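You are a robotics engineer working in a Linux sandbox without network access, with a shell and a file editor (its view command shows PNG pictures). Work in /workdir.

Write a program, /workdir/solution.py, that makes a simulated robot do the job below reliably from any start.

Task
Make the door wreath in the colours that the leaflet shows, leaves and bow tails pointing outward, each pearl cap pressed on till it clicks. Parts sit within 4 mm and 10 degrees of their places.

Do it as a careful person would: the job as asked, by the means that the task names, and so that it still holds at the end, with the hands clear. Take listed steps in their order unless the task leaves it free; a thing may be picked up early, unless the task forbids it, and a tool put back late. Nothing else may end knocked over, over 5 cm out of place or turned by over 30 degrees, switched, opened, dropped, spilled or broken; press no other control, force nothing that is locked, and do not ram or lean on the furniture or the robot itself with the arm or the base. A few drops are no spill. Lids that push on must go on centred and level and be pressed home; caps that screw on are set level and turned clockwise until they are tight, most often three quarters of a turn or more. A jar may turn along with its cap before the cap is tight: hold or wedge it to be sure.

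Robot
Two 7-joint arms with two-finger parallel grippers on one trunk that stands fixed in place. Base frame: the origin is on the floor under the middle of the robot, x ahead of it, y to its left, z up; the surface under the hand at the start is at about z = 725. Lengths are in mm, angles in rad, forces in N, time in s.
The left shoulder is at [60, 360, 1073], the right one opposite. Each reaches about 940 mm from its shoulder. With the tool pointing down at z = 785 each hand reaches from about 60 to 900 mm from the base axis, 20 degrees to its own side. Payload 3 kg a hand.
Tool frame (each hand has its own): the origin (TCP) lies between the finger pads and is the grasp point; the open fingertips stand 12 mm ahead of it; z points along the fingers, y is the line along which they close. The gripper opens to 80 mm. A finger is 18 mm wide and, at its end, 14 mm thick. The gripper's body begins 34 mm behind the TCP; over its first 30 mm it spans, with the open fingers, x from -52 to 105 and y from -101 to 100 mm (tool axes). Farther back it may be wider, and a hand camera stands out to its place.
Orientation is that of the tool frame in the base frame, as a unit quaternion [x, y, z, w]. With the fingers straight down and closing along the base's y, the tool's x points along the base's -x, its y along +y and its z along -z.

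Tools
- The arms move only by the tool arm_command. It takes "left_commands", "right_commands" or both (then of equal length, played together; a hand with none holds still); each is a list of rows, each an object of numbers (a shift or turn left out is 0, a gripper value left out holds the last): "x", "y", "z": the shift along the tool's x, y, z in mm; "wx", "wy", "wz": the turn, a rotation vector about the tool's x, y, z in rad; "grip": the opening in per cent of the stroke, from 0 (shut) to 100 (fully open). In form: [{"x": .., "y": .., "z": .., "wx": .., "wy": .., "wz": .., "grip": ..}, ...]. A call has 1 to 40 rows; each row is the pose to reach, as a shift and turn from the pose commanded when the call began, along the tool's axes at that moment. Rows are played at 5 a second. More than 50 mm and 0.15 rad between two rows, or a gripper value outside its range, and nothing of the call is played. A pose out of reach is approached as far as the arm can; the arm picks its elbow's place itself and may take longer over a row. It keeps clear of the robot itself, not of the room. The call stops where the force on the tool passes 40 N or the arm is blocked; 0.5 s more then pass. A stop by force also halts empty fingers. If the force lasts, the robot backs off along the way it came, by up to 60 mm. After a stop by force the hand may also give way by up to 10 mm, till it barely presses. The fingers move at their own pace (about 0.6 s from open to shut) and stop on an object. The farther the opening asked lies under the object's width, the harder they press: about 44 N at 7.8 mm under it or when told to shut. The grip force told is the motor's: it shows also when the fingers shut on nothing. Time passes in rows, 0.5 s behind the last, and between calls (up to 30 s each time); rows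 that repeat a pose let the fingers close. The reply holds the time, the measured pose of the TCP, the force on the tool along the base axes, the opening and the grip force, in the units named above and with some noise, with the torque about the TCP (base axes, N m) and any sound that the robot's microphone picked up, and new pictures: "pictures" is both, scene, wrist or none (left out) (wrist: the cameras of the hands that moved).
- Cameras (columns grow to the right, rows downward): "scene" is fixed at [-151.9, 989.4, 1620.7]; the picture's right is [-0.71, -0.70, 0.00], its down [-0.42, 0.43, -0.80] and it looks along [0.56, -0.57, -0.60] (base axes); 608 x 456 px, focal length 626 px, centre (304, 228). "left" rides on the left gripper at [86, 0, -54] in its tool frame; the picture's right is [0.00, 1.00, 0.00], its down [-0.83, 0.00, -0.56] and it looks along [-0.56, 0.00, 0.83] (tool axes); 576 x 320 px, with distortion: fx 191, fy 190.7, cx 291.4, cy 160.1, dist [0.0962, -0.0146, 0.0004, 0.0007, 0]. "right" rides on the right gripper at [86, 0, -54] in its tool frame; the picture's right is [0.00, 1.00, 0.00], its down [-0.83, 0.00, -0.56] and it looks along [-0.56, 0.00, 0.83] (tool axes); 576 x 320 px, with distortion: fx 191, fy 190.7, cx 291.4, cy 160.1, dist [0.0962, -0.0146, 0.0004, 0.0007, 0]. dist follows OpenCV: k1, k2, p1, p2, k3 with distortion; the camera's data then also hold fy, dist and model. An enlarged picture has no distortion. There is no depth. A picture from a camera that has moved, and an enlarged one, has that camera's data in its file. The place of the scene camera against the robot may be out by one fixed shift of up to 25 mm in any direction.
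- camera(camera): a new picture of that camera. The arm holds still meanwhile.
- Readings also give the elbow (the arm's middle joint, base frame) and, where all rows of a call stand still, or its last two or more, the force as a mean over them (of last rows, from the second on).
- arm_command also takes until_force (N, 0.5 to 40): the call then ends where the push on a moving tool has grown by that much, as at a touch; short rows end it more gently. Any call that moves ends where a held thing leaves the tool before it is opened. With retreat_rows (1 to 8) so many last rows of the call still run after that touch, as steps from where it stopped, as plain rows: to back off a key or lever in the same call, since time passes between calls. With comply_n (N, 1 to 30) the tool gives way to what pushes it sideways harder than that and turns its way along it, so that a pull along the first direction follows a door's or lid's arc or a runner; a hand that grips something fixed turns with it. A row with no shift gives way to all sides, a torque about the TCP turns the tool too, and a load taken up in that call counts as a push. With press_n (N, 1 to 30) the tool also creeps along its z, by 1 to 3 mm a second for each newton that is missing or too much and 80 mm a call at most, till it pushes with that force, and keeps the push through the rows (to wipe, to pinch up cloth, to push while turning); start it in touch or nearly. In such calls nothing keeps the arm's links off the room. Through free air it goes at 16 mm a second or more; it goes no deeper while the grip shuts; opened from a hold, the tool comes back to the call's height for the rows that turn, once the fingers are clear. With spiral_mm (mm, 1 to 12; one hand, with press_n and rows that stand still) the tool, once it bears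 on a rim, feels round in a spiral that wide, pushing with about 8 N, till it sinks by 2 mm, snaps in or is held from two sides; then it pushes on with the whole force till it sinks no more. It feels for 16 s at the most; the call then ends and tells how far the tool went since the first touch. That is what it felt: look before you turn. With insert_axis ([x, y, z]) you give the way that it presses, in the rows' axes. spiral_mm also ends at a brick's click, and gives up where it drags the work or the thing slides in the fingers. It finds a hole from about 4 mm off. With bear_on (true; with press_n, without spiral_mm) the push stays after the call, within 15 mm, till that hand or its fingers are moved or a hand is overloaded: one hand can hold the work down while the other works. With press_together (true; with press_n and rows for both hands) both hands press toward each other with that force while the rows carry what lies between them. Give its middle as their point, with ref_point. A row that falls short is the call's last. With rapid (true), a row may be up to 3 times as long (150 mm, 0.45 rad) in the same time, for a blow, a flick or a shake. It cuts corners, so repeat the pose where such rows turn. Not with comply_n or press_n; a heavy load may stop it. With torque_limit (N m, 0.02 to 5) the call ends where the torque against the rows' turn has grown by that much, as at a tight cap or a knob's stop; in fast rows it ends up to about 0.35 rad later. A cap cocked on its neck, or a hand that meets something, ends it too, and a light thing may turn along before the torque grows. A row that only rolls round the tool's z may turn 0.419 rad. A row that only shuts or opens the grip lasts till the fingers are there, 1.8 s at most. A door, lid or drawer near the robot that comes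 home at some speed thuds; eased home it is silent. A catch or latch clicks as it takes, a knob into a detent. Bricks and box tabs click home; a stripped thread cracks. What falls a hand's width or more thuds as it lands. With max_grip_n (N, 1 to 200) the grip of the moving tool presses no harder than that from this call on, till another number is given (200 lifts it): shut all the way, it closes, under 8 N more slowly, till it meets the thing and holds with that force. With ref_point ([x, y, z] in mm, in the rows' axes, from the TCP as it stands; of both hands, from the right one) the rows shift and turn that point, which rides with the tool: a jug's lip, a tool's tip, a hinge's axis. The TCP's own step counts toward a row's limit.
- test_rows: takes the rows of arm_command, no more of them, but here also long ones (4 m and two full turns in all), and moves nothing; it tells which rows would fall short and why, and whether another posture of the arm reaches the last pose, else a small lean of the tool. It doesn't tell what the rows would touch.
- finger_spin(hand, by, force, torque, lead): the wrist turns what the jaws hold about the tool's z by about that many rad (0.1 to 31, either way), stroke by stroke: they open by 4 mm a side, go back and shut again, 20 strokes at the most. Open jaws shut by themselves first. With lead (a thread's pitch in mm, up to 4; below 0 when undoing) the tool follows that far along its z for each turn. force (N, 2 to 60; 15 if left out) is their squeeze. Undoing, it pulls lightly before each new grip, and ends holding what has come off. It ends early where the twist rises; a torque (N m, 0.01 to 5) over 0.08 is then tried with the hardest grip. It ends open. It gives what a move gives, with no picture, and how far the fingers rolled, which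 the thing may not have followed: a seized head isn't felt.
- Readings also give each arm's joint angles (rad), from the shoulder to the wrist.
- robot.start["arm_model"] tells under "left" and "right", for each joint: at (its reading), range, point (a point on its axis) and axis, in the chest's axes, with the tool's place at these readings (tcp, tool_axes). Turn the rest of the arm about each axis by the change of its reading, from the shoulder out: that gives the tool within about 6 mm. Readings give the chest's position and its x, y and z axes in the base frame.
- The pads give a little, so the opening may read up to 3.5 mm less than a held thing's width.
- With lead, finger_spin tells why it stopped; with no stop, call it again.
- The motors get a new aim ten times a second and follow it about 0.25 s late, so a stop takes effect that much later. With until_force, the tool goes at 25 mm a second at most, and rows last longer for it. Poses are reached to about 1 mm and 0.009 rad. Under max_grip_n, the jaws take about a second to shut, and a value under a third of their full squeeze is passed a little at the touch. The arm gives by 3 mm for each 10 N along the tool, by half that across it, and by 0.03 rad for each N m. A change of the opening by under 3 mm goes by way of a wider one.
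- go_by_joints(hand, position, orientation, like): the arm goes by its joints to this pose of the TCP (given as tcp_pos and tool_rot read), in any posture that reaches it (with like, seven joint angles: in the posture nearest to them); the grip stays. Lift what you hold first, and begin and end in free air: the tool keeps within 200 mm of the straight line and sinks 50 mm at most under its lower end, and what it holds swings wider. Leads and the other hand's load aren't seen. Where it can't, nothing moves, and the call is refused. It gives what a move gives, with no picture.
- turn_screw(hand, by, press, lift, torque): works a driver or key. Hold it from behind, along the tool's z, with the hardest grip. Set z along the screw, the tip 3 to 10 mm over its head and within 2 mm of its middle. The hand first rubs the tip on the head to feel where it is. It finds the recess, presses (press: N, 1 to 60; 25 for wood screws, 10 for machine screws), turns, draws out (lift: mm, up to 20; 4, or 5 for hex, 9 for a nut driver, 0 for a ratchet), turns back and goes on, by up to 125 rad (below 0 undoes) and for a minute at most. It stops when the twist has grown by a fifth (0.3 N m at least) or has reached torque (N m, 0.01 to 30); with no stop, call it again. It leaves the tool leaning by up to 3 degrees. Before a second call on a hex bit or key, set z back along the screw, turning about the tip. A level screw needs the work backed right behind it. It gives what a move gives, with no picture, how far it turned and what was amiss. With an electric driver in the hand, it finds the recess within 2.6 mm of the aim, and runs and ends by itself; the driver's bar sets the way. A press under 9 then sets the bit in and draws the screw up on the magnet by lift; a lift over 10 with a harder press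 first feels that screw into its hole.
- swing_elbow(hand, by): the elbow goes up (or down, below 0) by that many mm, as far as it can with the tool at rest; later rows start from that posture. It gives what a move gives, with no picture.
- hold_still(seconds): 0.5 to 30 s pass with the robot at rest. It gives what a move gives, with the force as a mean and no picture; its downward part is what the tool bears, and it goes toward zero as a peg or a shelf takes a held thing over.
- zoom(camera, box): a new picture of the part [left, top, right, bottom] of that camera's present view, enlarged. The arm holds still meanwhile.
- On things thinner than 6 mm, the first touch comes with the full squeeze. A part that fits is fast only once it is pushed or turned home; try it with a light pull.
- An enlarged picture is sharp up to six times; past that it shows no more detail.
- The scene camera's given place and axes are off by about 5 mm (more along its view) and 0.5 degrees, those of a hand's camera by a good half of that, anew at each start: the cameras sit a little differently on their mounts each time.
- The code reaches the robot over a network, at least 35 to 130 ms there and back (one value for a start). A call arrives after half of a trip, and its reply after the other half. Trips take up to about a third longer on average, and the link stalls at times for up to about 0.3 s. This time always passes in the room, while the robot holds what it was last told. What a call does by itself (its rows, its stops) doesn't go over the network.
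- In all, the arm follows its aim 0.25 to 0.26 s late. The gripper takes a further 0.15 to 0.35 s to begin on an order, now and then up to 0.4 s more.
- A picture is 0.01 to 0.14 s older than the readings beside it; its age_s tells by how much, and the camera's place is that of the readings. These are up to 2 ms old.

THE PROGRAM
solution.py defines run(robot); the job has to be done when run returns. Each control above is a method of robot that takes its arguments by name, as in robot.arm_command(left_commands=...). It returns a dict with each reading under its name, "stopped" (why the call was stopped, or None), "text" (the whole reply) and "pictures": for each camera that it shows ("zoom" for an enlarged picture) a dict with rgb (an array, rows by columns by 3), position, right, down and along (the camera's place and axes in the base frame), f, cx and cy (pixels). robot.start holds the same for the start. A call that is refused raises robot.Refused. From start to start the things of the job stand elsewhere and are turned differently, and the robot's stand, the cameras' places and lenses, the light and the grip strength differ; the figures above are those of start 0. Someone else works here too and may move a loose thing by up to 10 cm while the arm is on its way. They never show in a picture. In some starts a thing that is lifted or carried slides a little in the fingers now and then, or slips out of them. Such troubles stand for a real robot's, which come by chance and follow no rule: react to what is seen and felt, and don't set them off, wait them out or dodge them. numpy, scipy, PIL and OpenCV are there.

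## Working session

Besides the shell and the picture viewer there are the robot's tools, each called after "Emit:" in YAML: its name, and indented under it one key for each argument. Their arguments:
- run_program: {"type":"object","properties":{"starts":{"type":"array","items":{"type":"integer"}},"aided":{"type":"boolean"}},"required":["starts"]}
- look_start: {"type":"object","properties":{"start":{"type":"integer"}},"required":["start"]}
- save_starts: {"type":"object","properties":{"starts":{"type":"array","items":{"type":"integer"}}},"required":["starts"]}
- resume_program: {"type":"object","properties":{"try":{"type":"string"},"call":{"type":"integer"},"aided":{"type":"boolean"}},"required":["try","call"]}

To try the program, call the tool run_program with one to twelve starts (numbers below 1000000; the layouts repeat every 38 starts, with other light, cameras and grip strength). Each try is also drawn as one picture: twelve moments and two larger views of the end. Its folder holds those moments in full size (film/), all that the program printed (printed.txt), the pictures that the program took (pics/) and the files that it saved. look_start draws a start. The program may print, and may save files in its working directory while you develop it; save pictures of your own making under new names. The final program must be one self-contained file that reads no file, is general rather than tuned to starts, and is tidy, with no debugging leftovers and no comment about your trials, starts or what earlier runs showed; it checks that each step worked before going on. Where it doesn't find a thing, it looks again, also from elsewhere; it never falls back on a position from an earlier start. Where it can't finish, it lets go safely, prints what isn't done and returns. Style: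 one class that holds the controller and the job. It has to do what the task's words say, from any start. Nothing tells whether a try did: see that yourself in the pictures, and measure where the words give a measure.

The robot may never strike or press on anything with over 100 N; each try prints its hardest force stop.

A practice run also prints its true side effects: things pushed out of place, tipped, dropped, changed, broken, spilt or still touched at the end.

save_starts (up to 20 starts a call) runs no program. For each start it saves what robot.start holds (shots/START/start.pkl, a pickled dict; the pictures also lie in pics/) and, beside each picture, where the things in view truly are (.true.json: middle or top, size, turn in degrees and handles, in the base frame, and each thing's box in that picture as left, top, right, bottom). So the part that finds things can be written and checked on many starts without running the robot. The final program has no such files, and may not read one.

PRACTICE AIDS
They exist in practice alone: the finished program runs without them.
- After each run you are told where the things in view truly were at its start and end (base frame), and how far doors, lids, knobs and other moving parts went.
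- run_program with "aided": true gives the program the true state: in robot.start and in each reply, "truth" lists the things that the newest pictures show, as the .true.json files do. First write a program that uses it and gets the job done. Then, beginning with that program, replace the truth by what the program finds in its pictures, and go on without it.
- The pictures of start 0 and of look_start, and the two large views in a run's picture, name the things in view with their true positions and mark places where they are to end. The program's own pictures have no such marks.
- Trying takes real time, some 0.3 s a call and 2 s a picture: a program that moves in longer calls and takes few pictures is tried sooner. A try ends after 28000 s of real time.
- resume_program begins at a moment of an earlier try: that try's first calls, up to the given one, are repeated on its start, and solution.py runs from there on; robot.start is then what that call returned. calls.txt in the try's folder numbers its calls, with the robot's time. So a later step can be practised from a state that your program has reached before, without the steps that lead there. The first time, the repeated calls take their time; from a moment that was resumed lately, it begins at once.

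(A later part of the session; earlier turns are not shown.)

```bash
cd /workdir; cat dev/src/c_vision.py
```

```text
    # ---- finding outlines ----

    def score(self, view, colour):
        """How much each pixel looks like a colour; the step at the outline of such a thing is about 1."""
        if colour not in view.scores:
            rgb = cv2.GaussianBlur(view.rgb.astype(np.float32), (0, 0), 0.6) * self.white_balance[view.hand] + 3
            if colour not in HUES:
                view.scores[colour] = np.log(rgb.min(-1) + 10) / np.float32(0.45)
            else:
                hue, saturation, _ = cv2.split(cv2.cvtColor(rgb.astype(np.float32), cv2.COLOR_RGB2HSV))
                low, high, least = HUES[colour]
                inside = (high - low) / 2 - np.abs((hue - (low + high) / 2 + 180) % 360 - 180)
                view.scores[colour] = np.clip(0.5 + np.minimum(inside / 4, (saturation - least) / 0.16), 0, 1)
        return view.scores[colour].astype(np.float32)

    @staticmethod
    def sample(image, pixels):
        flat = np.asarray(pixels, np.float32).reshape(-1, pixels.shape[-2], 2)
        values = cv2.remap(image, flat, None, cv2.INTER_LINEAR, borderMode=cv2.BORDER_REPLICATE)
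        return values.reshape(pixels.shape[:-1] + image.shape[2:])

    def cover(self, view, held=()):
        """The pixels hidden by the fingers and by some bodies in the tool frame."""
        hidden = np.zeros(view.rgb.shape[:2], np.uint8)
        for piece in finger_pieces(view.opening) + [piece for piece, _ in held]:
            pixels = self.project(view, place(view.tool, piece))[0]
            cv2.fillConvexPoly(hidden, cv2.convexHull(np.clip(pixels, -2e4, 2e4).astype(np.int32)), 1)
        return cv2.dilate(hidden, np.ones((9, 9), np.uint8)) > 0

    def outline(self, view, bodies, screens):
        """Points on the outline of coloured convex pieces that shows among some others: place, normal and colour."""
        hulls = []
        for index, (piece, colour) in enumerate([*bodies, *screens]):
            pixels, seen = self.project(view, piece)
            if seen[:, 2].min() > 15 and (pixels.max(0) > 0).all() and (pixels.min(0) < view.rgb.shape[1::-1]).all():
                order = cv2.convexHull(pixels.astype(np.float32), returnPoints=False)[:, 0]
                hulls.append((np.linalg.norm(seen.mean(0)), piece[order], pixels[order], LOOKS.index(colour) + 1, index))
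        labels = np.zeros(view.rgb.shape[:2], np.uint8)
        rows = [np.zeros((0, 8))]
        for _, corners, pixels, label, index in sorted(hulls, key=lambda hull: -hull[0]):
            cv2.fillConvexPoly(labels, np.rint(pixels * 8).astype(np.int32), label, shift=3)
            if index >= len(bodies):
                continue
            corners = np.c_[corners, pixels]
            sides = np.roll(corners, -1, 0) - corners
            lengths = np.linalg.norm(sides[:, 3:], axis=1) + 1e-9
            along = np.arange(0, lengths.sum(), 4.0)
            side = np.searchsorted(np.cumsum(lengths), along)
            share = 1 - (np.cumsum(lengths)[side] - along) / lengths[side]
            normals = sides[side][:, [4, 3]] * [1, -1] / lengths[side, None]
            rows.append(np.c_[corners[side] + share[:, None] * sides[side], normals, np.full(len(side), label)])
        rows = np.concatenate(rows)
        rows = rows[((rows[:, 3:5] > 5) & (rows[:, 3:5] < np.array(labels.shape[::-1]) - 6)).all(1)]
        inner, outer = (tuple(np.rint(rows[:, 3:5] + k * rows[:, 5:7]).astype(int).T[::-1]) for k in (-1.5, 2.5))
        rows = rows[(labels[inner] == rows[:, 7]) & (labels[outer] != rows[:, 7]) & ~view.hidden[outer]]
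        return rows[:, :3], rows[:, 5:7], rows[:, 7].astype(int) - 1

    def edges(self, view, bodies, reach, screens=()):
        """Looks across a predicted outline for the real one: the gaps in mm, and the directions they lie in."""
        points, normals, labels = self.outline(view, bodies, screens)
        if not len(points):
            return Record(points=points, ways=points, gaps=np.zeros(0), found=np.zeros(0, bool))
        pixels, seen = self.project(view, points)
        ways = np.c_[normals, -(normals * seen[:, :2]).sum(1) / seen[:, 2]] * view.focus[0] / seen[:, 2:]
        scale = np.linalg.norm(ways, axis=1)
        span = int(max(3, reach * np.median(scale)))
        window = int(np.clip(0.6 * np.median(scale), 2, 5))
        probes = pixels[:, None] + np.arange(-span - window, span + window + 1)[:, None] * normals[:, None]
        profiles = np.zeros(probes.shape[:2])
        for label in set(labels):
            profiles[labels == label] = self.sample(self.score(view, LOOKS[label]), probes[labels == label])
        kernel = np.linspace(1, 0.4, window)
        steps = ndimage.correlate1d(profiles, np.r_[kernel[::-1], 0, -kernel] / kernel.sum())[:, window:-window]
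        steps = np.maximum(steps, -steps * np.take([REVERSAL.get(look, 0) for look in LOOKS], labels)[:, None])
        steps[self.sample(view.hidden.astype(np.float32), probes[:, window:-window]) > 0] = 0
        worth = np.tanh(steps) * (1 - 0.3 * np.abs(np.linspace(-1, 1, 2 * span + 1)))
        best = np.clip(worth.argmax(1), 1, 2 * span - 1)
        before, peak, after = (steps[np.arange(len(best)), best + k] for k in (-1, 0, 1))
        nudge = np.clip(0.5 * (after - before) / np.maximum(2 * peak - before - after, 1e-6), -1, 1)
        return Record(points=points, ways=ways / scale[:, None] @ self.camera_pose(view)[:3, :3].T,
                      gaps=(best - span + nudge) / scale, found=peak > 0.25)

    @staticmethod
    def leverage(edges, pose):
        """How the gaps close per shift and turn about the axes of a pose."""
        ways = edges.ways @ pose[:3, :3]
        return np.c_[ways, np.cross(place(np.linalg.inv(pose), edges.points), ways)]

    @staticmethod
    def robust_step(rows, gaps, scale, spread, prior):
        """The step that closes most of the gaps, held to a prior step with some spread."""
        step = np.zeros(len(spread))
        for _ in range(4):
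            weights = 1 / (1 + ((gaps - rows @ step) / scale) ** 2) / (3 * scale) ** 2
            step = np.linalg.solve(rows.T * weights @ rows + np.diag(spread ** -2.0),
                                   rows.T * weights @ gaps + prior / spread ** 2)
        return step

    def align(self, views, bodies, pose, spread, reach=5.0, screens=()):
        """Fits the pose of coloured pieces to pictures, with a spread for each axis of shift and turn.

        It also gives the share of the outline that matches, and how many more points match than don't.
        """
        start, spread = pose, np.r_[spread[:3], np.radians(spread[3:])] + 1e-4
        for reach in np.r_[np.geomspace(reach, 1.5, 5), 1.5, 1.5]:
            edges = [self.edges(view, moved(pose, bodies), reach, screens) for view in views]
            rows = np.concatenate([self.leverage(e, pose)[e.found] for e in edges])
            gaps = np.concatenate([e.gaps[e.found] for e in edges])
            pose = pose @ twist(self.robust_step(rows, gaps, reach / 4, spread, offset(pose, start)))
        matches = [e.found & (np.abs(e.gaps) < 0.7) for e in edges]
        shares = [match.sum() / max(len(match), 25) for match in matches]
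        return Record(pose=pose, share=(min(shares) + np.mean(shares)) / 2, support=(2 * np.hstack(matches) - 1).sum())

    @staticmethod
    def bodies(colour, pose=np.eye(4)):
        return moved(pose, [(piece, colour) for piece in FORMS[colour].pieces] + FORMS[colour].marks)

    def held_bodies(self):
        return self.bodies(self.held.part.colour, self.held.pose)

    def silhouette(self, view, colour, point):
        """The patch of a colour nearest to a point: the distance field round it and its reach in all directions."""
        patch = cv2.morphologyEx((self.score(view, colour) > 0.5).astype(np.uint8), cv2.MORPH_CLOSE, np.ones((5, 5)))
        labels = ndimage.label(patch)[0]
        solid = np.argwhere(cv2.erode(patch, np.ones((9, 9))))
        if not len(solid):
            return None
        nearest = solid[np.linalg.norm(solid[:, ::-1] - self.project(view, point[None])[0], axis=1).argmin()]
        patch = ndimage.binary_fill_holes(labels == labels[tuple(nearest)])
        away = cv2.GaussianBlur(ndimage.distance_transform_edt(~(patch | view.hidden)).astype(np.float32), (0, 0), 1.5)
        pixels = np.argwhere(patch)[:, ::-1]
        ways = lathe((1, 0), sides=24)[:, :2]
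        return Record(field=np.dstack([away, np.gradient(away, axis=1), np.gradient(away, axis=0)]), ways=ways,
                      reach=(pixels @ ways.T).max(0))

    def rough_poses(self, views, colour, point):
        """The few poses, out of all the ways a part can lie, in which it best fills its patches in the pictures."""
        form = FORMS[colour]
        corners, solid = form.corners - form.middle, form.solid
        poses = np.concatenate([shift(*point) @ turn("ZXY", np.arange(0, 360, 25), *lean) for lean in LEANS])
        patches = [self.silhouette(view, colour, point) for view in views]
        if None in patches:
            return []
        for iteration in range(14):
            rows, gaps = [], []
            arms = corners @ poses[:, :3, :3].transpose(0, 2, 1)
            for view, patch in zip(views, patches):
                pixels, seen = self.project(view, arms + poses[:, None, :3, 3])
                values = self.sample(patch.field, pixels) * solid[:, None]
                reach = pixels @ patch.ways.T
                short = np.maximum(patch.reach - reach.max(1), 0)
                ways = np.concatenate([-values[..., 1:], patch.ways * (short[..., None] > 0)], 1)
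                ways = ways @ self.camera_pose(view)[:3, :2].T
                levers = np.concatenate([arms, np.take_along_axis(arms, reach.argmax(1)[..., None], 1)], 1)
                rows.append(np.concatenate([ways, np.cross(levers, ways) / 20 * (iteration > 1)], 2))
                gaps.append(np.c_[values[..., 0], short] * seen[..., 2].mean(1, keepdims=True) / view.focus[0])
            rows, gaps = np.concatenate(rows, 1), np.concatenate(gaps, 1)
            weighted = rows.transpose(0, 2, 1) / (1 + (gaps[:, None] / 5) ** 2)
            step = np.linalg.solve(weighted @ rows + np.eye(6), weighted @ gaps[..., None])[..., 0]
            poses[:, :3, :3] = Rotation.from_rotvec(step[:, 3:] / 20).as_matrix() @ poses[:, :3, :3]
            poses[:, :3, 3] += step[:, :3]
        lowest = place(poses, corners)[..., 2].min(1)
        misfit = np.log1p(gaps).mean(1) + 0.02 * np.maximum(np.abs(lowest - TABLE - 8) - 12, 0)
        best = []
        for pose in poses[np.argsort(misfit)[:80]] @ shift(*-form.middle):
            if len(best) < 4 and all(form.tree.query(place(np.linalg.inv(other) @ pose, form.corners))[0].max() > 4
                                     for other in best):
                best.append(pose)
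        return best

    def fit_part(self, views, colour, point):
        """The best fit of a loose part near a point, or None."""
        if colour == "white":
            return self.fit_pearl(views, point)
        fits = [self.align(views, self.bodies(colour), pose, [20, 20, 20, 30, 30, 30], 5, self.screens(point))
                for pose in self.rough_poses(views, colour, point)]
        return max(fits, key=lambda fit: fit.share, default=None)

    def fit_pearl(self, views, point):
        """The best fit of a pearl cap near a point, or None; one that has rolled over shows its flat face and hole."""
        centred = shift(*-FORMS["white"].middle)
        bodies = self.bodies("white", centred)
        fits = [self.align(views, bodies, shift(*(point + step)), [20, 20, 20, 0, 0, 0], 9)
                for step in lathe((0, 0), (9, 0), sides=4)[3:]]
        upright = max(fits, key=lambda fit: fit.share)
        fits = [self.align(views, bodies, upright.pose @ turn("ZX", yaw, lean), [3, 3, 3, 20, 20, 0], 3)
                for lean, step in ((25, 120), (80, 40), (115, 40), (150, 72), (180, 360)) for yaw in range(0, 360, step)]
        fit = max(fits, key=lambda fit: fit.support)
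        if fit.support < upright.support + 25:
            fit = upright
        fit.pose = fit.pose @ turn("z", np.degrees(np.arctan2(fit.pose[2, 1], fit.pose[2, 0]))) @ centred
        inside = self.project(views[0], place(fit.pose, FORMS["white"].points))[0]
        tints = [self.sample(self.score(views[0], colour), inside) for colour in KINDS if colour != "white"]
        return fit if np.max(tints, 0).mean() < 0.3 else None

    def screens(self, point):
        """What there is of the wreath round a point."""
        bodies = moved(self.ring, sum(self.wreath_bodies(), []))
        return [body for body in bodies if np.linalg.norm(body[0].mean(0) - point) < 110]

    def calibrate(self, views):
        """Fits the ring's pose and both cameras' places on their hands to pictures of the bare ring."""
        spread = np.r_[20, 20, 0.02, 1e-4, 1e-4, 0.1, np.tile([3, 3, 3, 0.01, 0.01, 0.01], 2)]
        start = self.ring
        for reach in (9, 7, 5, 4, 3, 2, 1.5, 1.5, 1.5):
            rows, gaps, shares = [], [], []
            for view in views:
                edges = self.edges(view, moved(self.ring, BARE_RING), reach)
                camera = -self.leverage(edges, self.camera_pose(view))
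                rows.append(np.hstack([self.leverage(edges, self.ring)]
                                      + [camera * (hand == view.hand) for hand in HANDS])[edges.found])
                gaps.append(edges.gaps[edges.found])
                shares.append((np.abs(gaps[-1]) < 0.7).sum() / max(len(edges.gaps), 25))
            prior = np.r_[offset(self.ring, start), -np.concatenate([self.mount_errors[hand] for hand in HANDS])]
            step = self.robust_step(np.concatenate(rows), np.concatenate(gaps), reach / 4, spread, prior)
            self.ring = self.ring @ twist(step[:6])
            for hand, change in zip(HANDS, step[6:].reshape(2, 6)):
                self.mount_errors[hand] = self.mount_errors[hand] + change
        return float(np.median(shares))

    # ---- the map of the table ----

    def balance_colours(self):
        """Takes the grey of the table as each camera's white."""
        for hand in HANDS:
            pixels = [view.rgb[:200, 100:-100].reshape(-1, 3) for view in self.overviews if view.hand == hand]
            pixels = np.concatenate(pixels).astype(float)
            grey = np.median(pixels[np.ptp(pixels, axis=1) < 0.25 * pixels.max(1)], 0)
            self.white_balance[hand] = (grey.mean() / grey).astype(np.float32)

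    def draw_layers(self):
        """Maps of the table from above, each cell from the nearest picture: colours, spots and brightness slopes."""
        nearest = np.full(GROUND.shape[:2], np.inf)
        around = np.rint(lathe((18 / CELL, 0), sides=12)[:, :2]).astype(int)
        self.layers = {}
        for view in self.overviews:
            pixels, seen = self.project(view, GROUND + [0, 0, BOARD])
            layers = {colour: self.sample(self.score(view, colour), pixels) for colour in HUES}
            light = self.sample(self.score(view, "white"), pixels)
            coloured = np.max([layers[colour] for colour in HUES], 0)
            disc = cv2.getStructuringElement(cv2.MORPH_ELLIPSE, (19, 19))
            layers["white"] = cv2.morphologyEx(light, cv2.MORPH_TOPHAT, disc) * (1 - coloured)
            layers["dark"] = cv2.morphologyEx(light, cv2.MORPH_BLACKHAT, disc[::2, ::2]) * layers["wood"]
            layers["spot"] = light - np.sort([np.roll(light, step, (0, 1)) for step in around], 0)[-3]
            layers["rise_x"], layers["rise_y"] = np.gradient(cv2.GaussianBlur(light, (0, 0), 1.0))
            shown = (seen[..., 2] > 0) & (np.abs(pixels[..., 0] - 288) < 280) & (np.abs(pixels[..., 1] - 105) < 100)
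            shown &= self.sample(view.hidden.astype(np.float32), pixels) == 0
            distance = np.where(shown, np.linalg.norm(seen, axis=-1), np.inf)
            better = distance < nearest
            nearest[better] = distance[better]
            for name, layer in layers.items():
                self.layers.setdefault(name, np.zeros_like(layer))[better] = layer[better]
            view.scores.clear()

    def find_ring(self):
        """The ring's pose from the map: a wooden band round a hole, turned so that the sockets' colours match."""
        radius = np.hypot(*np.mgrid[-62:63, -62:63]) * CELL
        band, hole = (radius > 82) & (radius < 118), radius < 74
        wood = np.max([self.layers[colour] for colour in HUES], 0)
        match = cv2.filter2D(wood, -1, (band / band.sum() - hole / hole.sum()).astype(np.float32))
        row, column = np.unravel_index(match.argmax(), match.shape)
        if match.max() < 0.5:
            return None
        poses = shift(MAP_X[row], MAP_Y[column], TABLE) @ turn("z", np.arange(360))
        spots = self.cells(place(poses, np.array([fitting(step)[:3, 3] for step in (0,) + SOCKETS])))
        red, green = (cv2.GaussianBlur(self.layers[colour], (0, 0), 3)[spots] for colour in ("red", "green"))
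        return poses[(3 * red[:, 0] + green[:, 1:].sum(1)).argmax()]

    def find_line(self, rise, length, centres, yaws):
        """The pose (x across, y along) of the straight line on which the brightness rises most."""
        rise = cv2.GaussianBlur(np.clip(rise, -0.25, 0.25), (0, 0), 1.0)
        line = grid([0], np.linspace(-length / 2, length / 2, 60), [0])
        fits = []
        for yaw in yaws:
            strength = rise[self.cells(centres[:, None] + place(turn("z", yaw), line))].mean(1)
            fits.append((strength.max(), shift(*centres[strength.argmax()]) @ turn("z", yaw)))
        strength, pose = max(fits, key=lambda fit: fit[0])
        return pose if strength > 0.06 else None

    def find_backdrop(self):
        """Finds the foot of the leaflet and the wall at the table's right end."""
        self.leaflet = self.find_line(self.layers["rise_x"], LEAFLET.width,
                                      grid(np.arange(700, 1020, 2), np.arange(-150, 300, 6), [TABLE]), range(-16, 17))
        self.wall = self.find_line(-self.layers["rise_y"], 400, grid([500], np.arange(-740, -420, 2), [TABLE]),
                                   range(-105, -74))
        if self.leaflet is not None:
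            self.fit_leaflet()

    def fit_leaflet(self):
        """Refines the leaflet's pose by the outline of its lower part."""
        views = [view for view in self.overviews if view.tool[0, 3] > 500]
        lean = turn("y", LEAFLET.lean)
        sheet = [(place(lean, block(0.2, LEAFLET.width, 0, 120)), "white")]
        rest = [(place(self.leaflet @ lean, block(0.2, LEAFLET.width + 30, 100, 160)), "white")]
        self.leaflet = self.align(views, sheet, self.leaflet, [8, 8, 0, 0, 0, 2], 12, rest).pose

    def loose_parts(self, colour):
        """The things of a colour that lie on the map away from the wreath and the leaflet."""
        layer = self.layers[colour]
        if colour == "white":
            mask, least, most, height = layer > 0.8, 100, 800, 19
        else:
            mask, least, most, height = cv2.morphologyEx(layer, cv2.MORPH_CLOSE, np.ones((3, 3))) > 0.5, 260, 9000, 32
        labels, _ = ndimage.label(mask & self.open_ground(colour))
        parts = []
        for index, box in enumerate(ndimage.find_objects(labels), 1):
            patch = labels[box] == index
            if least <= patch.sum() * CELL ** 2 <= most and max(patch.shape) * CELL < 160:
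                cloud = GROUND[box][patch]
                likeness = np.clip(len(cloud) * CELL ** 2 / (1200 if KINDS[colour] == "blossom" else 400), 0.6, 1)
                if colour == "white":
                    narrow, wide = np.linalg.eigvalsh(np.cov(cloud[:, :2].T))
                    likeness = np.percentile(self.layers["spot"][box][patch], 75)
                    likeness *= (narrow / wide) ** 0.3 * min(len(cloud) * CELL ** 2 / 200, 1)
                reach = min(np.linalg.norm((cloud.mean(0) - self.shoulder(hand))[:2]) for hand in HANDS)
                if likeness > 0.5 and reach < 940:
                    top = cloud + [0, 0, height + self.boards[box][patch].max() - TABLE]
                    parts.append(loose_part(colour, cloud.mean(0) + [0, 0, 12], top, likeness))
        return parts

    def open_ground(self, colour):
        """The cells in which a patch of this colour is neither part of the wreath nor a picture on the leaflet."""
        own = np.zeros(GROUND.shape[:2], np.uint8)
        for piece, piece_colour in sum(self.wreath_bodies(), [(HANGER, "red"), (HANGER, "white")]):
            if piece_colour == colour:
                corners = np.transpose(self.cells(place(self.ring, piece))[::-1]).astype(np.int32)
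                cv2.fillConvexPoly(own, cv2.convexHull(corners), 1)
        own = ndimage.binary_dilation(own, iterations=6)
        return ~own & (self.backdrop_heights(0) < TABLE + 1)

    def wreath_bodies(self):
        """The fittings that show, and the parts that sit on the wreath, in the ring's frame."""
        done = [spot for spot in self.places if spot.pose is not None]
        covered = [(KINDS[spot.colour], spot.step) for spot in done if spot.step in PEGS]
        fittings = [holder(kind, step) for kind in STEPS for step in STEPS[kind] if (kind, step) not in covered]
        return fittings, [body for spot in done for body in self.bodies(spot.colour, spot.pose)]

    def backdrop_heights(self, margin):
        """The height map of the leaflet and the walls; where they haven't been found, of where they could be."""
        heights = np.full(GROUND.shape[:2], TABLE)
        if self.leaflet is None:
            heights[GROUND[..., 0] > 820] = 2000
        else:
            behind, aside, _ = place(np.linalg.inv(self.leaflet), GROUND).transpose(2, 0, 1)
            slope = np.clip((behind + margin) / np.tan(np.radians(LEAFLET.lean)), 0, LEAFLET.length)
            heights += slope * (np.abs(aside) < LEAFLET.width / 2 + 2 + margin)
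            heights[behind > LEAFLET.depth] = 2000
        heights[place(np.linalg.inv(self.wall_pose()), GROUND)[..., 0] > -margin] = 2000
        return heights

    def board_heights(self):
        """The height map of the wooden boards and the sockets on them."""
        wood = (self.layers["wood"] > 0.5) & (self.layers["yellow"] < 0.3)
        wood &= np.linalg.norm(GROUND - self.ring[:3, 3], axis=-1) > 126
        wood = cv2.morphologyEx(wood.astype(np.uint8), cv2.MORPH_OPEN, np.ones((7, 7)))
        boards = np.zeros(wood.shape, np.uint8)
        for contour in cv2.findContours(wood, cv2.RETR_EXTERNAL, cv2.CHAIN_APPROX_SIMPLE)[0]:
            if cv2.contourArea(contour) * CELL ** 2 > 15000:
                cv2.fillConvexPoly(boards, np.rint(cv2.boxPoints(cv2.minAreaRect(contour))).astype(np.int32), 1)
        parts = np.max([self.layers[colour] for colour in KINDS if colour != "white"], 0)
        holes = (cv2.blur(self.layers["dark"], (3, 3)) > 0.8) & (cv2.blur(parts, (7, 7)) < 0.15)
        holes &= ndimage.binary_erosion(boards, iterations=8) & (ndimage.maximum_filter(self.layers["white"], 13) < 1.3)
        return TABLE + BOARD * boards + 10.0 * ndimage.binary_dilation(holes, np.ones((3, 3)), iterations=3)

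    def blossom_order(self, view):
        """The blossoms' colours from the bow to the hanger in the leaflet's picture of the finished wreath, or None."""
        aside, up = np.meshgrid(np.arange(35.0, 175.0, 0.5), np.arange(14.0, 98.0, 0.5))
        panel = place(self.leaflet @ turn("y", LEAFLET.lean), np.dstack([0 * up, aside, up]))
        rgb = self.sample(view.rgb, self.project(view, panel)[0]).astype(np.float32)
        hue, saturation, value = cv2.split(cv2.cvtColor(rgb / np.median(rgb, (0, 1)), cv2.COLOR_RGB2HSV))
        levels = {}
        for colour in ("pink", "yellow", "purple"):
            apart = (hue - np.mean(HUES[colour][:2]) + 180) % 360 - 180
            likeness = (saturation * value * np.exp(-(apart / 20) ** 2)).ravel()
            best = np.argsort(likeness)[-120:]
            if np.median(likeness[best]) < 0.06:
                return None
            levels[colour] = np.median(up.ravel()[best])
        order = sorted(levels, key=levels.get)
        return order if np.diff([levels[colour] for colour in order]).min() > 8 else None
```

```bash
cd /workdir; cat dev/src/d_plan.py
```

```text
    # ---- planning ----

    def seated_clouds(self):
        return [place(self.ring @ spot.pose, FORMS[spot.colour].points) for spot in self.places if spot.pose is not None]

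    def map_heights(self, without=None, boards_up_to=np.inf):
        """The height map of everything on the table but for one loose part."""
        heights = np.maximum(self.surroundings, np.minimum(self.boards, boards_up_to))
        heights[np.abs(np.linalg.norm(GROUND - self.ring[:3, 3], axis=-1) - 100) < 21] = TABLE + 14
        clouds = [place(self.ring, FITTINGS)] + [part.cloud for part in self.loose if part is not without]
        cloud = np.concatenate(clouds + self.seated_clouds())
        np.maximum.at(heights, self.cells(cloud), cloud[:, 2])
        return ndimage.maximum_filter(heights, 3)

    def update_heights(self):
        """Renews the map by which the arms travel; it leaves room for a part that isn't known."""
        self.heights = np.maximum(self.map_heights(), TABLE + 25)

    def working_room(self, tools, widths, heights):
        """The clearance of the gripper as it comes in along its z and shuts, or opens and leaves."""
        room = self.clearance(tools, widths, heights)
        for back in (0, 10, 25):
            room = np.minimum(room, self.clearance(tools @ shift(z=-back), widths + PLAY, heights))
        return room

    def postures(self, hand, tools, costs, most=700):
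        """Of some tool poses, the cheapest that a hand reaches: their indices, joint angles and costs with strain."""
        wrists = np.linalg.norm(tools[:, :3, 3] - WRIST * tools[:, :3, 2] - self.shoulder(hand), axis=1)
        index = np.flatnonzero(wrists < 825)
        index = index[np.argsort(costs[index] + np.maximum(wrists[index] - 740, 0) / 40)[:most]]
        joints, strain = self.solve_arm(hand, tools[index])
        reached = np.isfinite(strain)
        return index[reached], joints[reached], (costs[index] + strain)[reached]

    def setbacks_of(self, part):
        """The failed attempts at a part of this colour at this spot."""
        return [setback for setback in self.setbacks
                if setback.colour == part.colour and np.linalg.norm((setback.point - part.point)[:2]) < 20]

    def reach_for(self, tools):
        """The hand, tool pose and joint angles by which shut fingers best get to one of some poses."""
        tools = tools[self.clearance(tools @ shift(z=-10), 0, self.map_heights()) > 0]
        ways = [(cost, hand, tools[index], joints) for hand in HANDS
                for index, joints, cost in zip(*self.postures(hand, tools, tilt(tools) / 20))]
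        if not ways:
            raise RuntimeError("no hand gets there")
        return min(ways, key=lambda way: way[0])[1:]

    def plan_picks(self, part, hand, options, heights):
        """The grasps by which a hand can take a part from where it lies.

        The boards are mapped only roughly, so a grasp that seems to touch them is merely a worse one.
        """
        index = np.flatnonzero((part.pose @ options.poses)[:, 2, 2] < -0.45)
        tools = part.pose @ options.poses[index]
        clear = self.working_room(tools, options.widths[index], self.map_heights(part, part.cloud[:, 2].min())) > 0
        index, tools = index[clear], tools[clear]
        room = self.working_room(tools, options.widths[index], heights)
        costs = options.costs[index] + (tilt(tools) / 45) ** 2 + np.exp(-room.clip(0) / 1.5) + np.sqrt(-room.clip(max=0)) * 2
        for failed in (setback.tool for setback in self.setbacks_of(part)):
            costs += 4 * np.abs(tools[:, :3, 1] @ failed[:3, 1]) ** 8 * (tools[:, :3, 2] @ failed[:3, 2]).clip(0) ** 8
        chosen, joints, costs = self.postures(hand, tools, costs)
        joints, strain = self.solve_arm(hand, tools[chosen] @ shift(z=-STANDOFF), joints)
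        reached = np.isfinite(strain)
        index = index[chosen[reached]]
        return Record(hand=hand, grasps=options.poses[index], widths=options.widths[index],
                      joints=joints[reached], costs=costs[reached])

    def rough_grasps(self, part, hand, spin):
        """Grasps that only serve to fetch a part: from the arm's side, across whatever comes between the pads.

        With a spin about the tool's z, one finger is lower than the other.
        """
        outward = part.point - self.shoulder(hand)
        swerve, lean, flip, back, lift = grid(range(-60, 61, 10), (10, 22, 30, 37, 45), (0, 180),
                                              range(-15, min(int(part.form.radius), 30), 5), (2, 6, 11)).T
        lift += np.sin(np.radians(lean)) * (9 + 16 * np.sin(np.radians(abs(spin))))
        heading = np.degrees(np.arctan2(outward[1], outward[0]))
        tools = shift(*part.point[:2], part.cloud[:, 2].min()) @ turn("z", heading + swerve) @ shift(-back, 0, lift)
        tools = tools @ turn("y", -lean) @ DOWN @ turn("z", flip + spin) @ shift(z=-12)
        pinches = [self.pinch(chunk, part.cloud) for chunk in np.array_split(tools, 20)]
        contacts, counts = (np.concatenate(values) for values in zip(*pinches))
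        middles, spans = contacts.mean(1), contacts[:, 1] - contacts[:, 0]
        skew = np.hypot(spans[:, 0], spans[:, 2]) / np.maximum(spans[:, 1], 1)
        at_edge = np.maximum(np.abs(contacts[..., [0, 2]] - [0, 3]) - 6, 0).sum((1, 2))
        costs = 2 + 8 * skew ** 2 + at_edge / 3 + np.abs(back) / 20
        good = (counts > 40) & (spans[:, 1] > 8) & (spans[:, 1] < 64) & (skew < 0.5) & (at_edge < 9)
        good &= contacts[..., 2].max(1) < 9.5
        poses = np.linalg.inv(part.pose) @ tools[good] @ shift(y=middles[good, 1])
        return Record(poses=poses, widths=spans[good, 1] + 2, costs=costs[good])

    @staticmethod
    def pinch(tools, cloud):
        """Where the two pads would meet a cloud of points, in the tool frame, and how many points lie between them."""
        seen = place(np.linalg.inv(tools), cloud)
        between = (np.abs(seen[..., 0]) < 9.5) & (seen[..., 2] < 12)
        weights = np.stack([np.exp(side * seen[..., 1]) * between + 1e-40 for side in (-1, 1)], 1)
        return weights / weights.sum(2, keepdims=True) @ seen, between.sum(1)

    @staticmethod
    def levelled_grasps(part):
        """Those of a part's own grasps that would close at a slant, set level; they serve to roll it over."""
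        options = part.form.grasps
        closing = (part.pose @ options.poses)[:, :3, 1]
        heading, slant = np.degrees([np.arctan2(closing[:, 1], closing[:, 0]), np.arcsin(closing[:, 2].clip(-1, 1))])
        pivots = shift(*(part.pose @ shift(z=options.height))[:3, 3]) @ turn("z", heading)
        tools = pivots @ turn("y", slant) @ np.linalg.inv(pivots) @ part.pose @ options.poses
        kept = (np.abs(slant) > 5) & (np.abs(slant) < 28)
        return Record(poses=np.linalg.inv(part.pose) @ tools[kept], widths=options.widths[kept] + 2,
                      costs=options.costs[kept] / 2 + 1)

    def best_plan(self, picks, index, targets, costs, heights, slack):
        """The cheapest of some pairs of a pick and a pose to take the part to, or None."""
        tools = targets @ picks.grasps[index]
        kept = np.argsort(costs)[:4000]
        room = self.working_room(tools[kept], picks.widths[index[kept]], heights) + slack
        kept, room = kept[room > 0], room[room > 0]
        chosen, joints, costs = self.postures(picks.hand, tools[kept], costs[kept] + np.exp(-room / 1.5))
        if not len(chosen):
            return None
        costs += 0.05 * np.abs(joints - picks.joints[index[kept[chosen]]]).max(1)
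        best = kept[chosen[costs.argmin()]]
        return Record(hand=picks.hand, grasp=picks.grasps[index[best]], width=picks.widths[index[best]],
                      pick_joints=picks.joints[index[best]], joints=joints[costs.argmin()], target=targets[best],
                      cost=costs.min(), place=None)

    def plan_seating(self, part, picks, places, heights):
        """The best way to take a part straight to one of some places on the wreath, or None."""
        turns = turn("z", np.arange(part.form.sides) * 360 / part.form.sides)
        seats = np.concatenate([self.ring @ spot.seat @ turns for spot in places])
        index, seat = grid(np.flatnonzero(tilt(picks.grasps) < 31), range(len(seats))).T.astype(int)
        costs = picks.costs[index] + (tilt(picks.grasps[index]) / 20) ** 2
        plan = self.best_plan(picks, index, seats[seat], costs, heights, 1.2)
        if plan is not None:
            plan.place = min(places, key=lambda spot: np.linalg.norm((self.ring @ spot.seat - plan.target)[:3, 3]))
        return plan

    def free_spots(self, heights):
        """A few places on the bare table with room round them, handy for both arms."""
        room = ndimage.distance_transform_edt((heights < TABLE + 1) & self.tabletop) * CELL
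        reach = np.max([np.linalg.norm((GROUND - self.shoulder(hand))[..., :2], axis=-1) for hand in HANDS], 0)
        costs = np.maximum(np.abs(reach - 570) - 20, 0) / 100 + np.maximum(75 - room, 0) / 12
        costs += np.maximum(450 - GROUND[..., 0], 0) / 60
        spots = []
        for _ in range(3):
            spots.append(GROUND[np.unravel_index(costs.argmin(), costs.shape)])
            costs[np.linalg.norm(GROUND - spots[-1], axis=-1) < 50] = np.inf
        return np.array(spots)

    def plan_relay(self, part, picks, heights):
        """The best way to put a part down on a free spot, as nearly the right way up as it will rest, or None.

        Letting it go in a pose that it won't keep is a last resort.
        """
        index, lean, base = grid(range(len(picks.costs)), range(-130, 131, 5), (0, -1)).T.astype(int)
        rests = np.r_[part.form.rests, [shift(*-part.pose[:3, 3]) @ part.pose]]
        tools = rests[base] @ picks.grasps[index] @ turn("y", lean)
        index, tools = index[tools[:, 2, 2] < -0.35], tools[tools[:, 2, 2] < -0.35]
        lying = tools @ np.linalg.inv(picks.grasps)[index]
        apart, amiss = (np.degrees(np.arccos(np.clip(poses[:, 2, :3] @ rests[:, 2, :3].T, -1, 1)))
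                        for poses in (lying, rests))
        worth = np.maximum(amiss[0] - 25, 0) / 6 + np.r_[np.zeros(len(rests) - 1), 1 + 3 * part.moves]
        costs = np.minimum((worth + (apart / 4) ** 2).min(1), 8 + apart[:, 0] / 6)
        costs += picks.costs[index] + (tilt(tools) / 45) ** 2
        kept = np.argsort(costs)[:4000]
        index, tools, lying, costs = index[kept], tools[kept], lying[kept], costs[kept]
        lowest = place(lying, part.form.corners)[..., 2].min(1)
        gap = np.maximum(1 + lowest - self.clearance(tools, 40, np.zeros(heights.shape)), 0)
        lying = shift(z=TABLE + gap - lowest) @ lying
        costs += gap / 3 + (place(lying, part.form.middle[None])[:, 0, 2] - TABLE) / 4
        kept = np.flatnonzero(gap < 6)
        kept = kept[np.argsort(costs[kept])[:30]]
        if not len(kept):
            return None
        spots = self.free_spots(heights)
        option, spot, yaw = grid(kept, range(len(spots)), range(0, 360, 30)).T.astype(int)
        targets = turn("z", yaw) @ lying[option]
        targets = shift(*(spots[spot] - place(targets, part.form.middle[None])[:, 0])[:, :2].T) @ targets
        return self.best_plan(picks, index[option], targets, costs[option] + 0.2 * spot, heights, 0.0)

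    def plan(self, part, places):
        """How to move a part: straight to the wreath if that can be done, else to a better spot."""
        heights = self.map_heights(part)
        picks = [self.plan_picks(part, hand, part.form.grasps, heights) for hand in HANDS]
        plans = [self.plan_seating(part, options, places, heights) for options in picks if places and len(options.costs)]
        if not any(plan and plan.cost < 5 + 3 * part.moves for plan in plans):
            picks += [self.plan_picks(part, hand, self.levelled_grasps(part), heights) for hand in HANDS]
            for spins in ([0], [-20, 20], [-40, 40]):
                picks += [self.plan_picks(part, hand, self.rough_grasps(part, hand, spin), heights)
                          for hand in HANDS for spin in spins]
                plans += [self.plan_relay(part, options, heights) for options in picks if len(options.costs)]
                picks = []
                if any(plans):
                    break
        return min(filter(None, plans), key=lambda plan: plan.cost, default=None)
```

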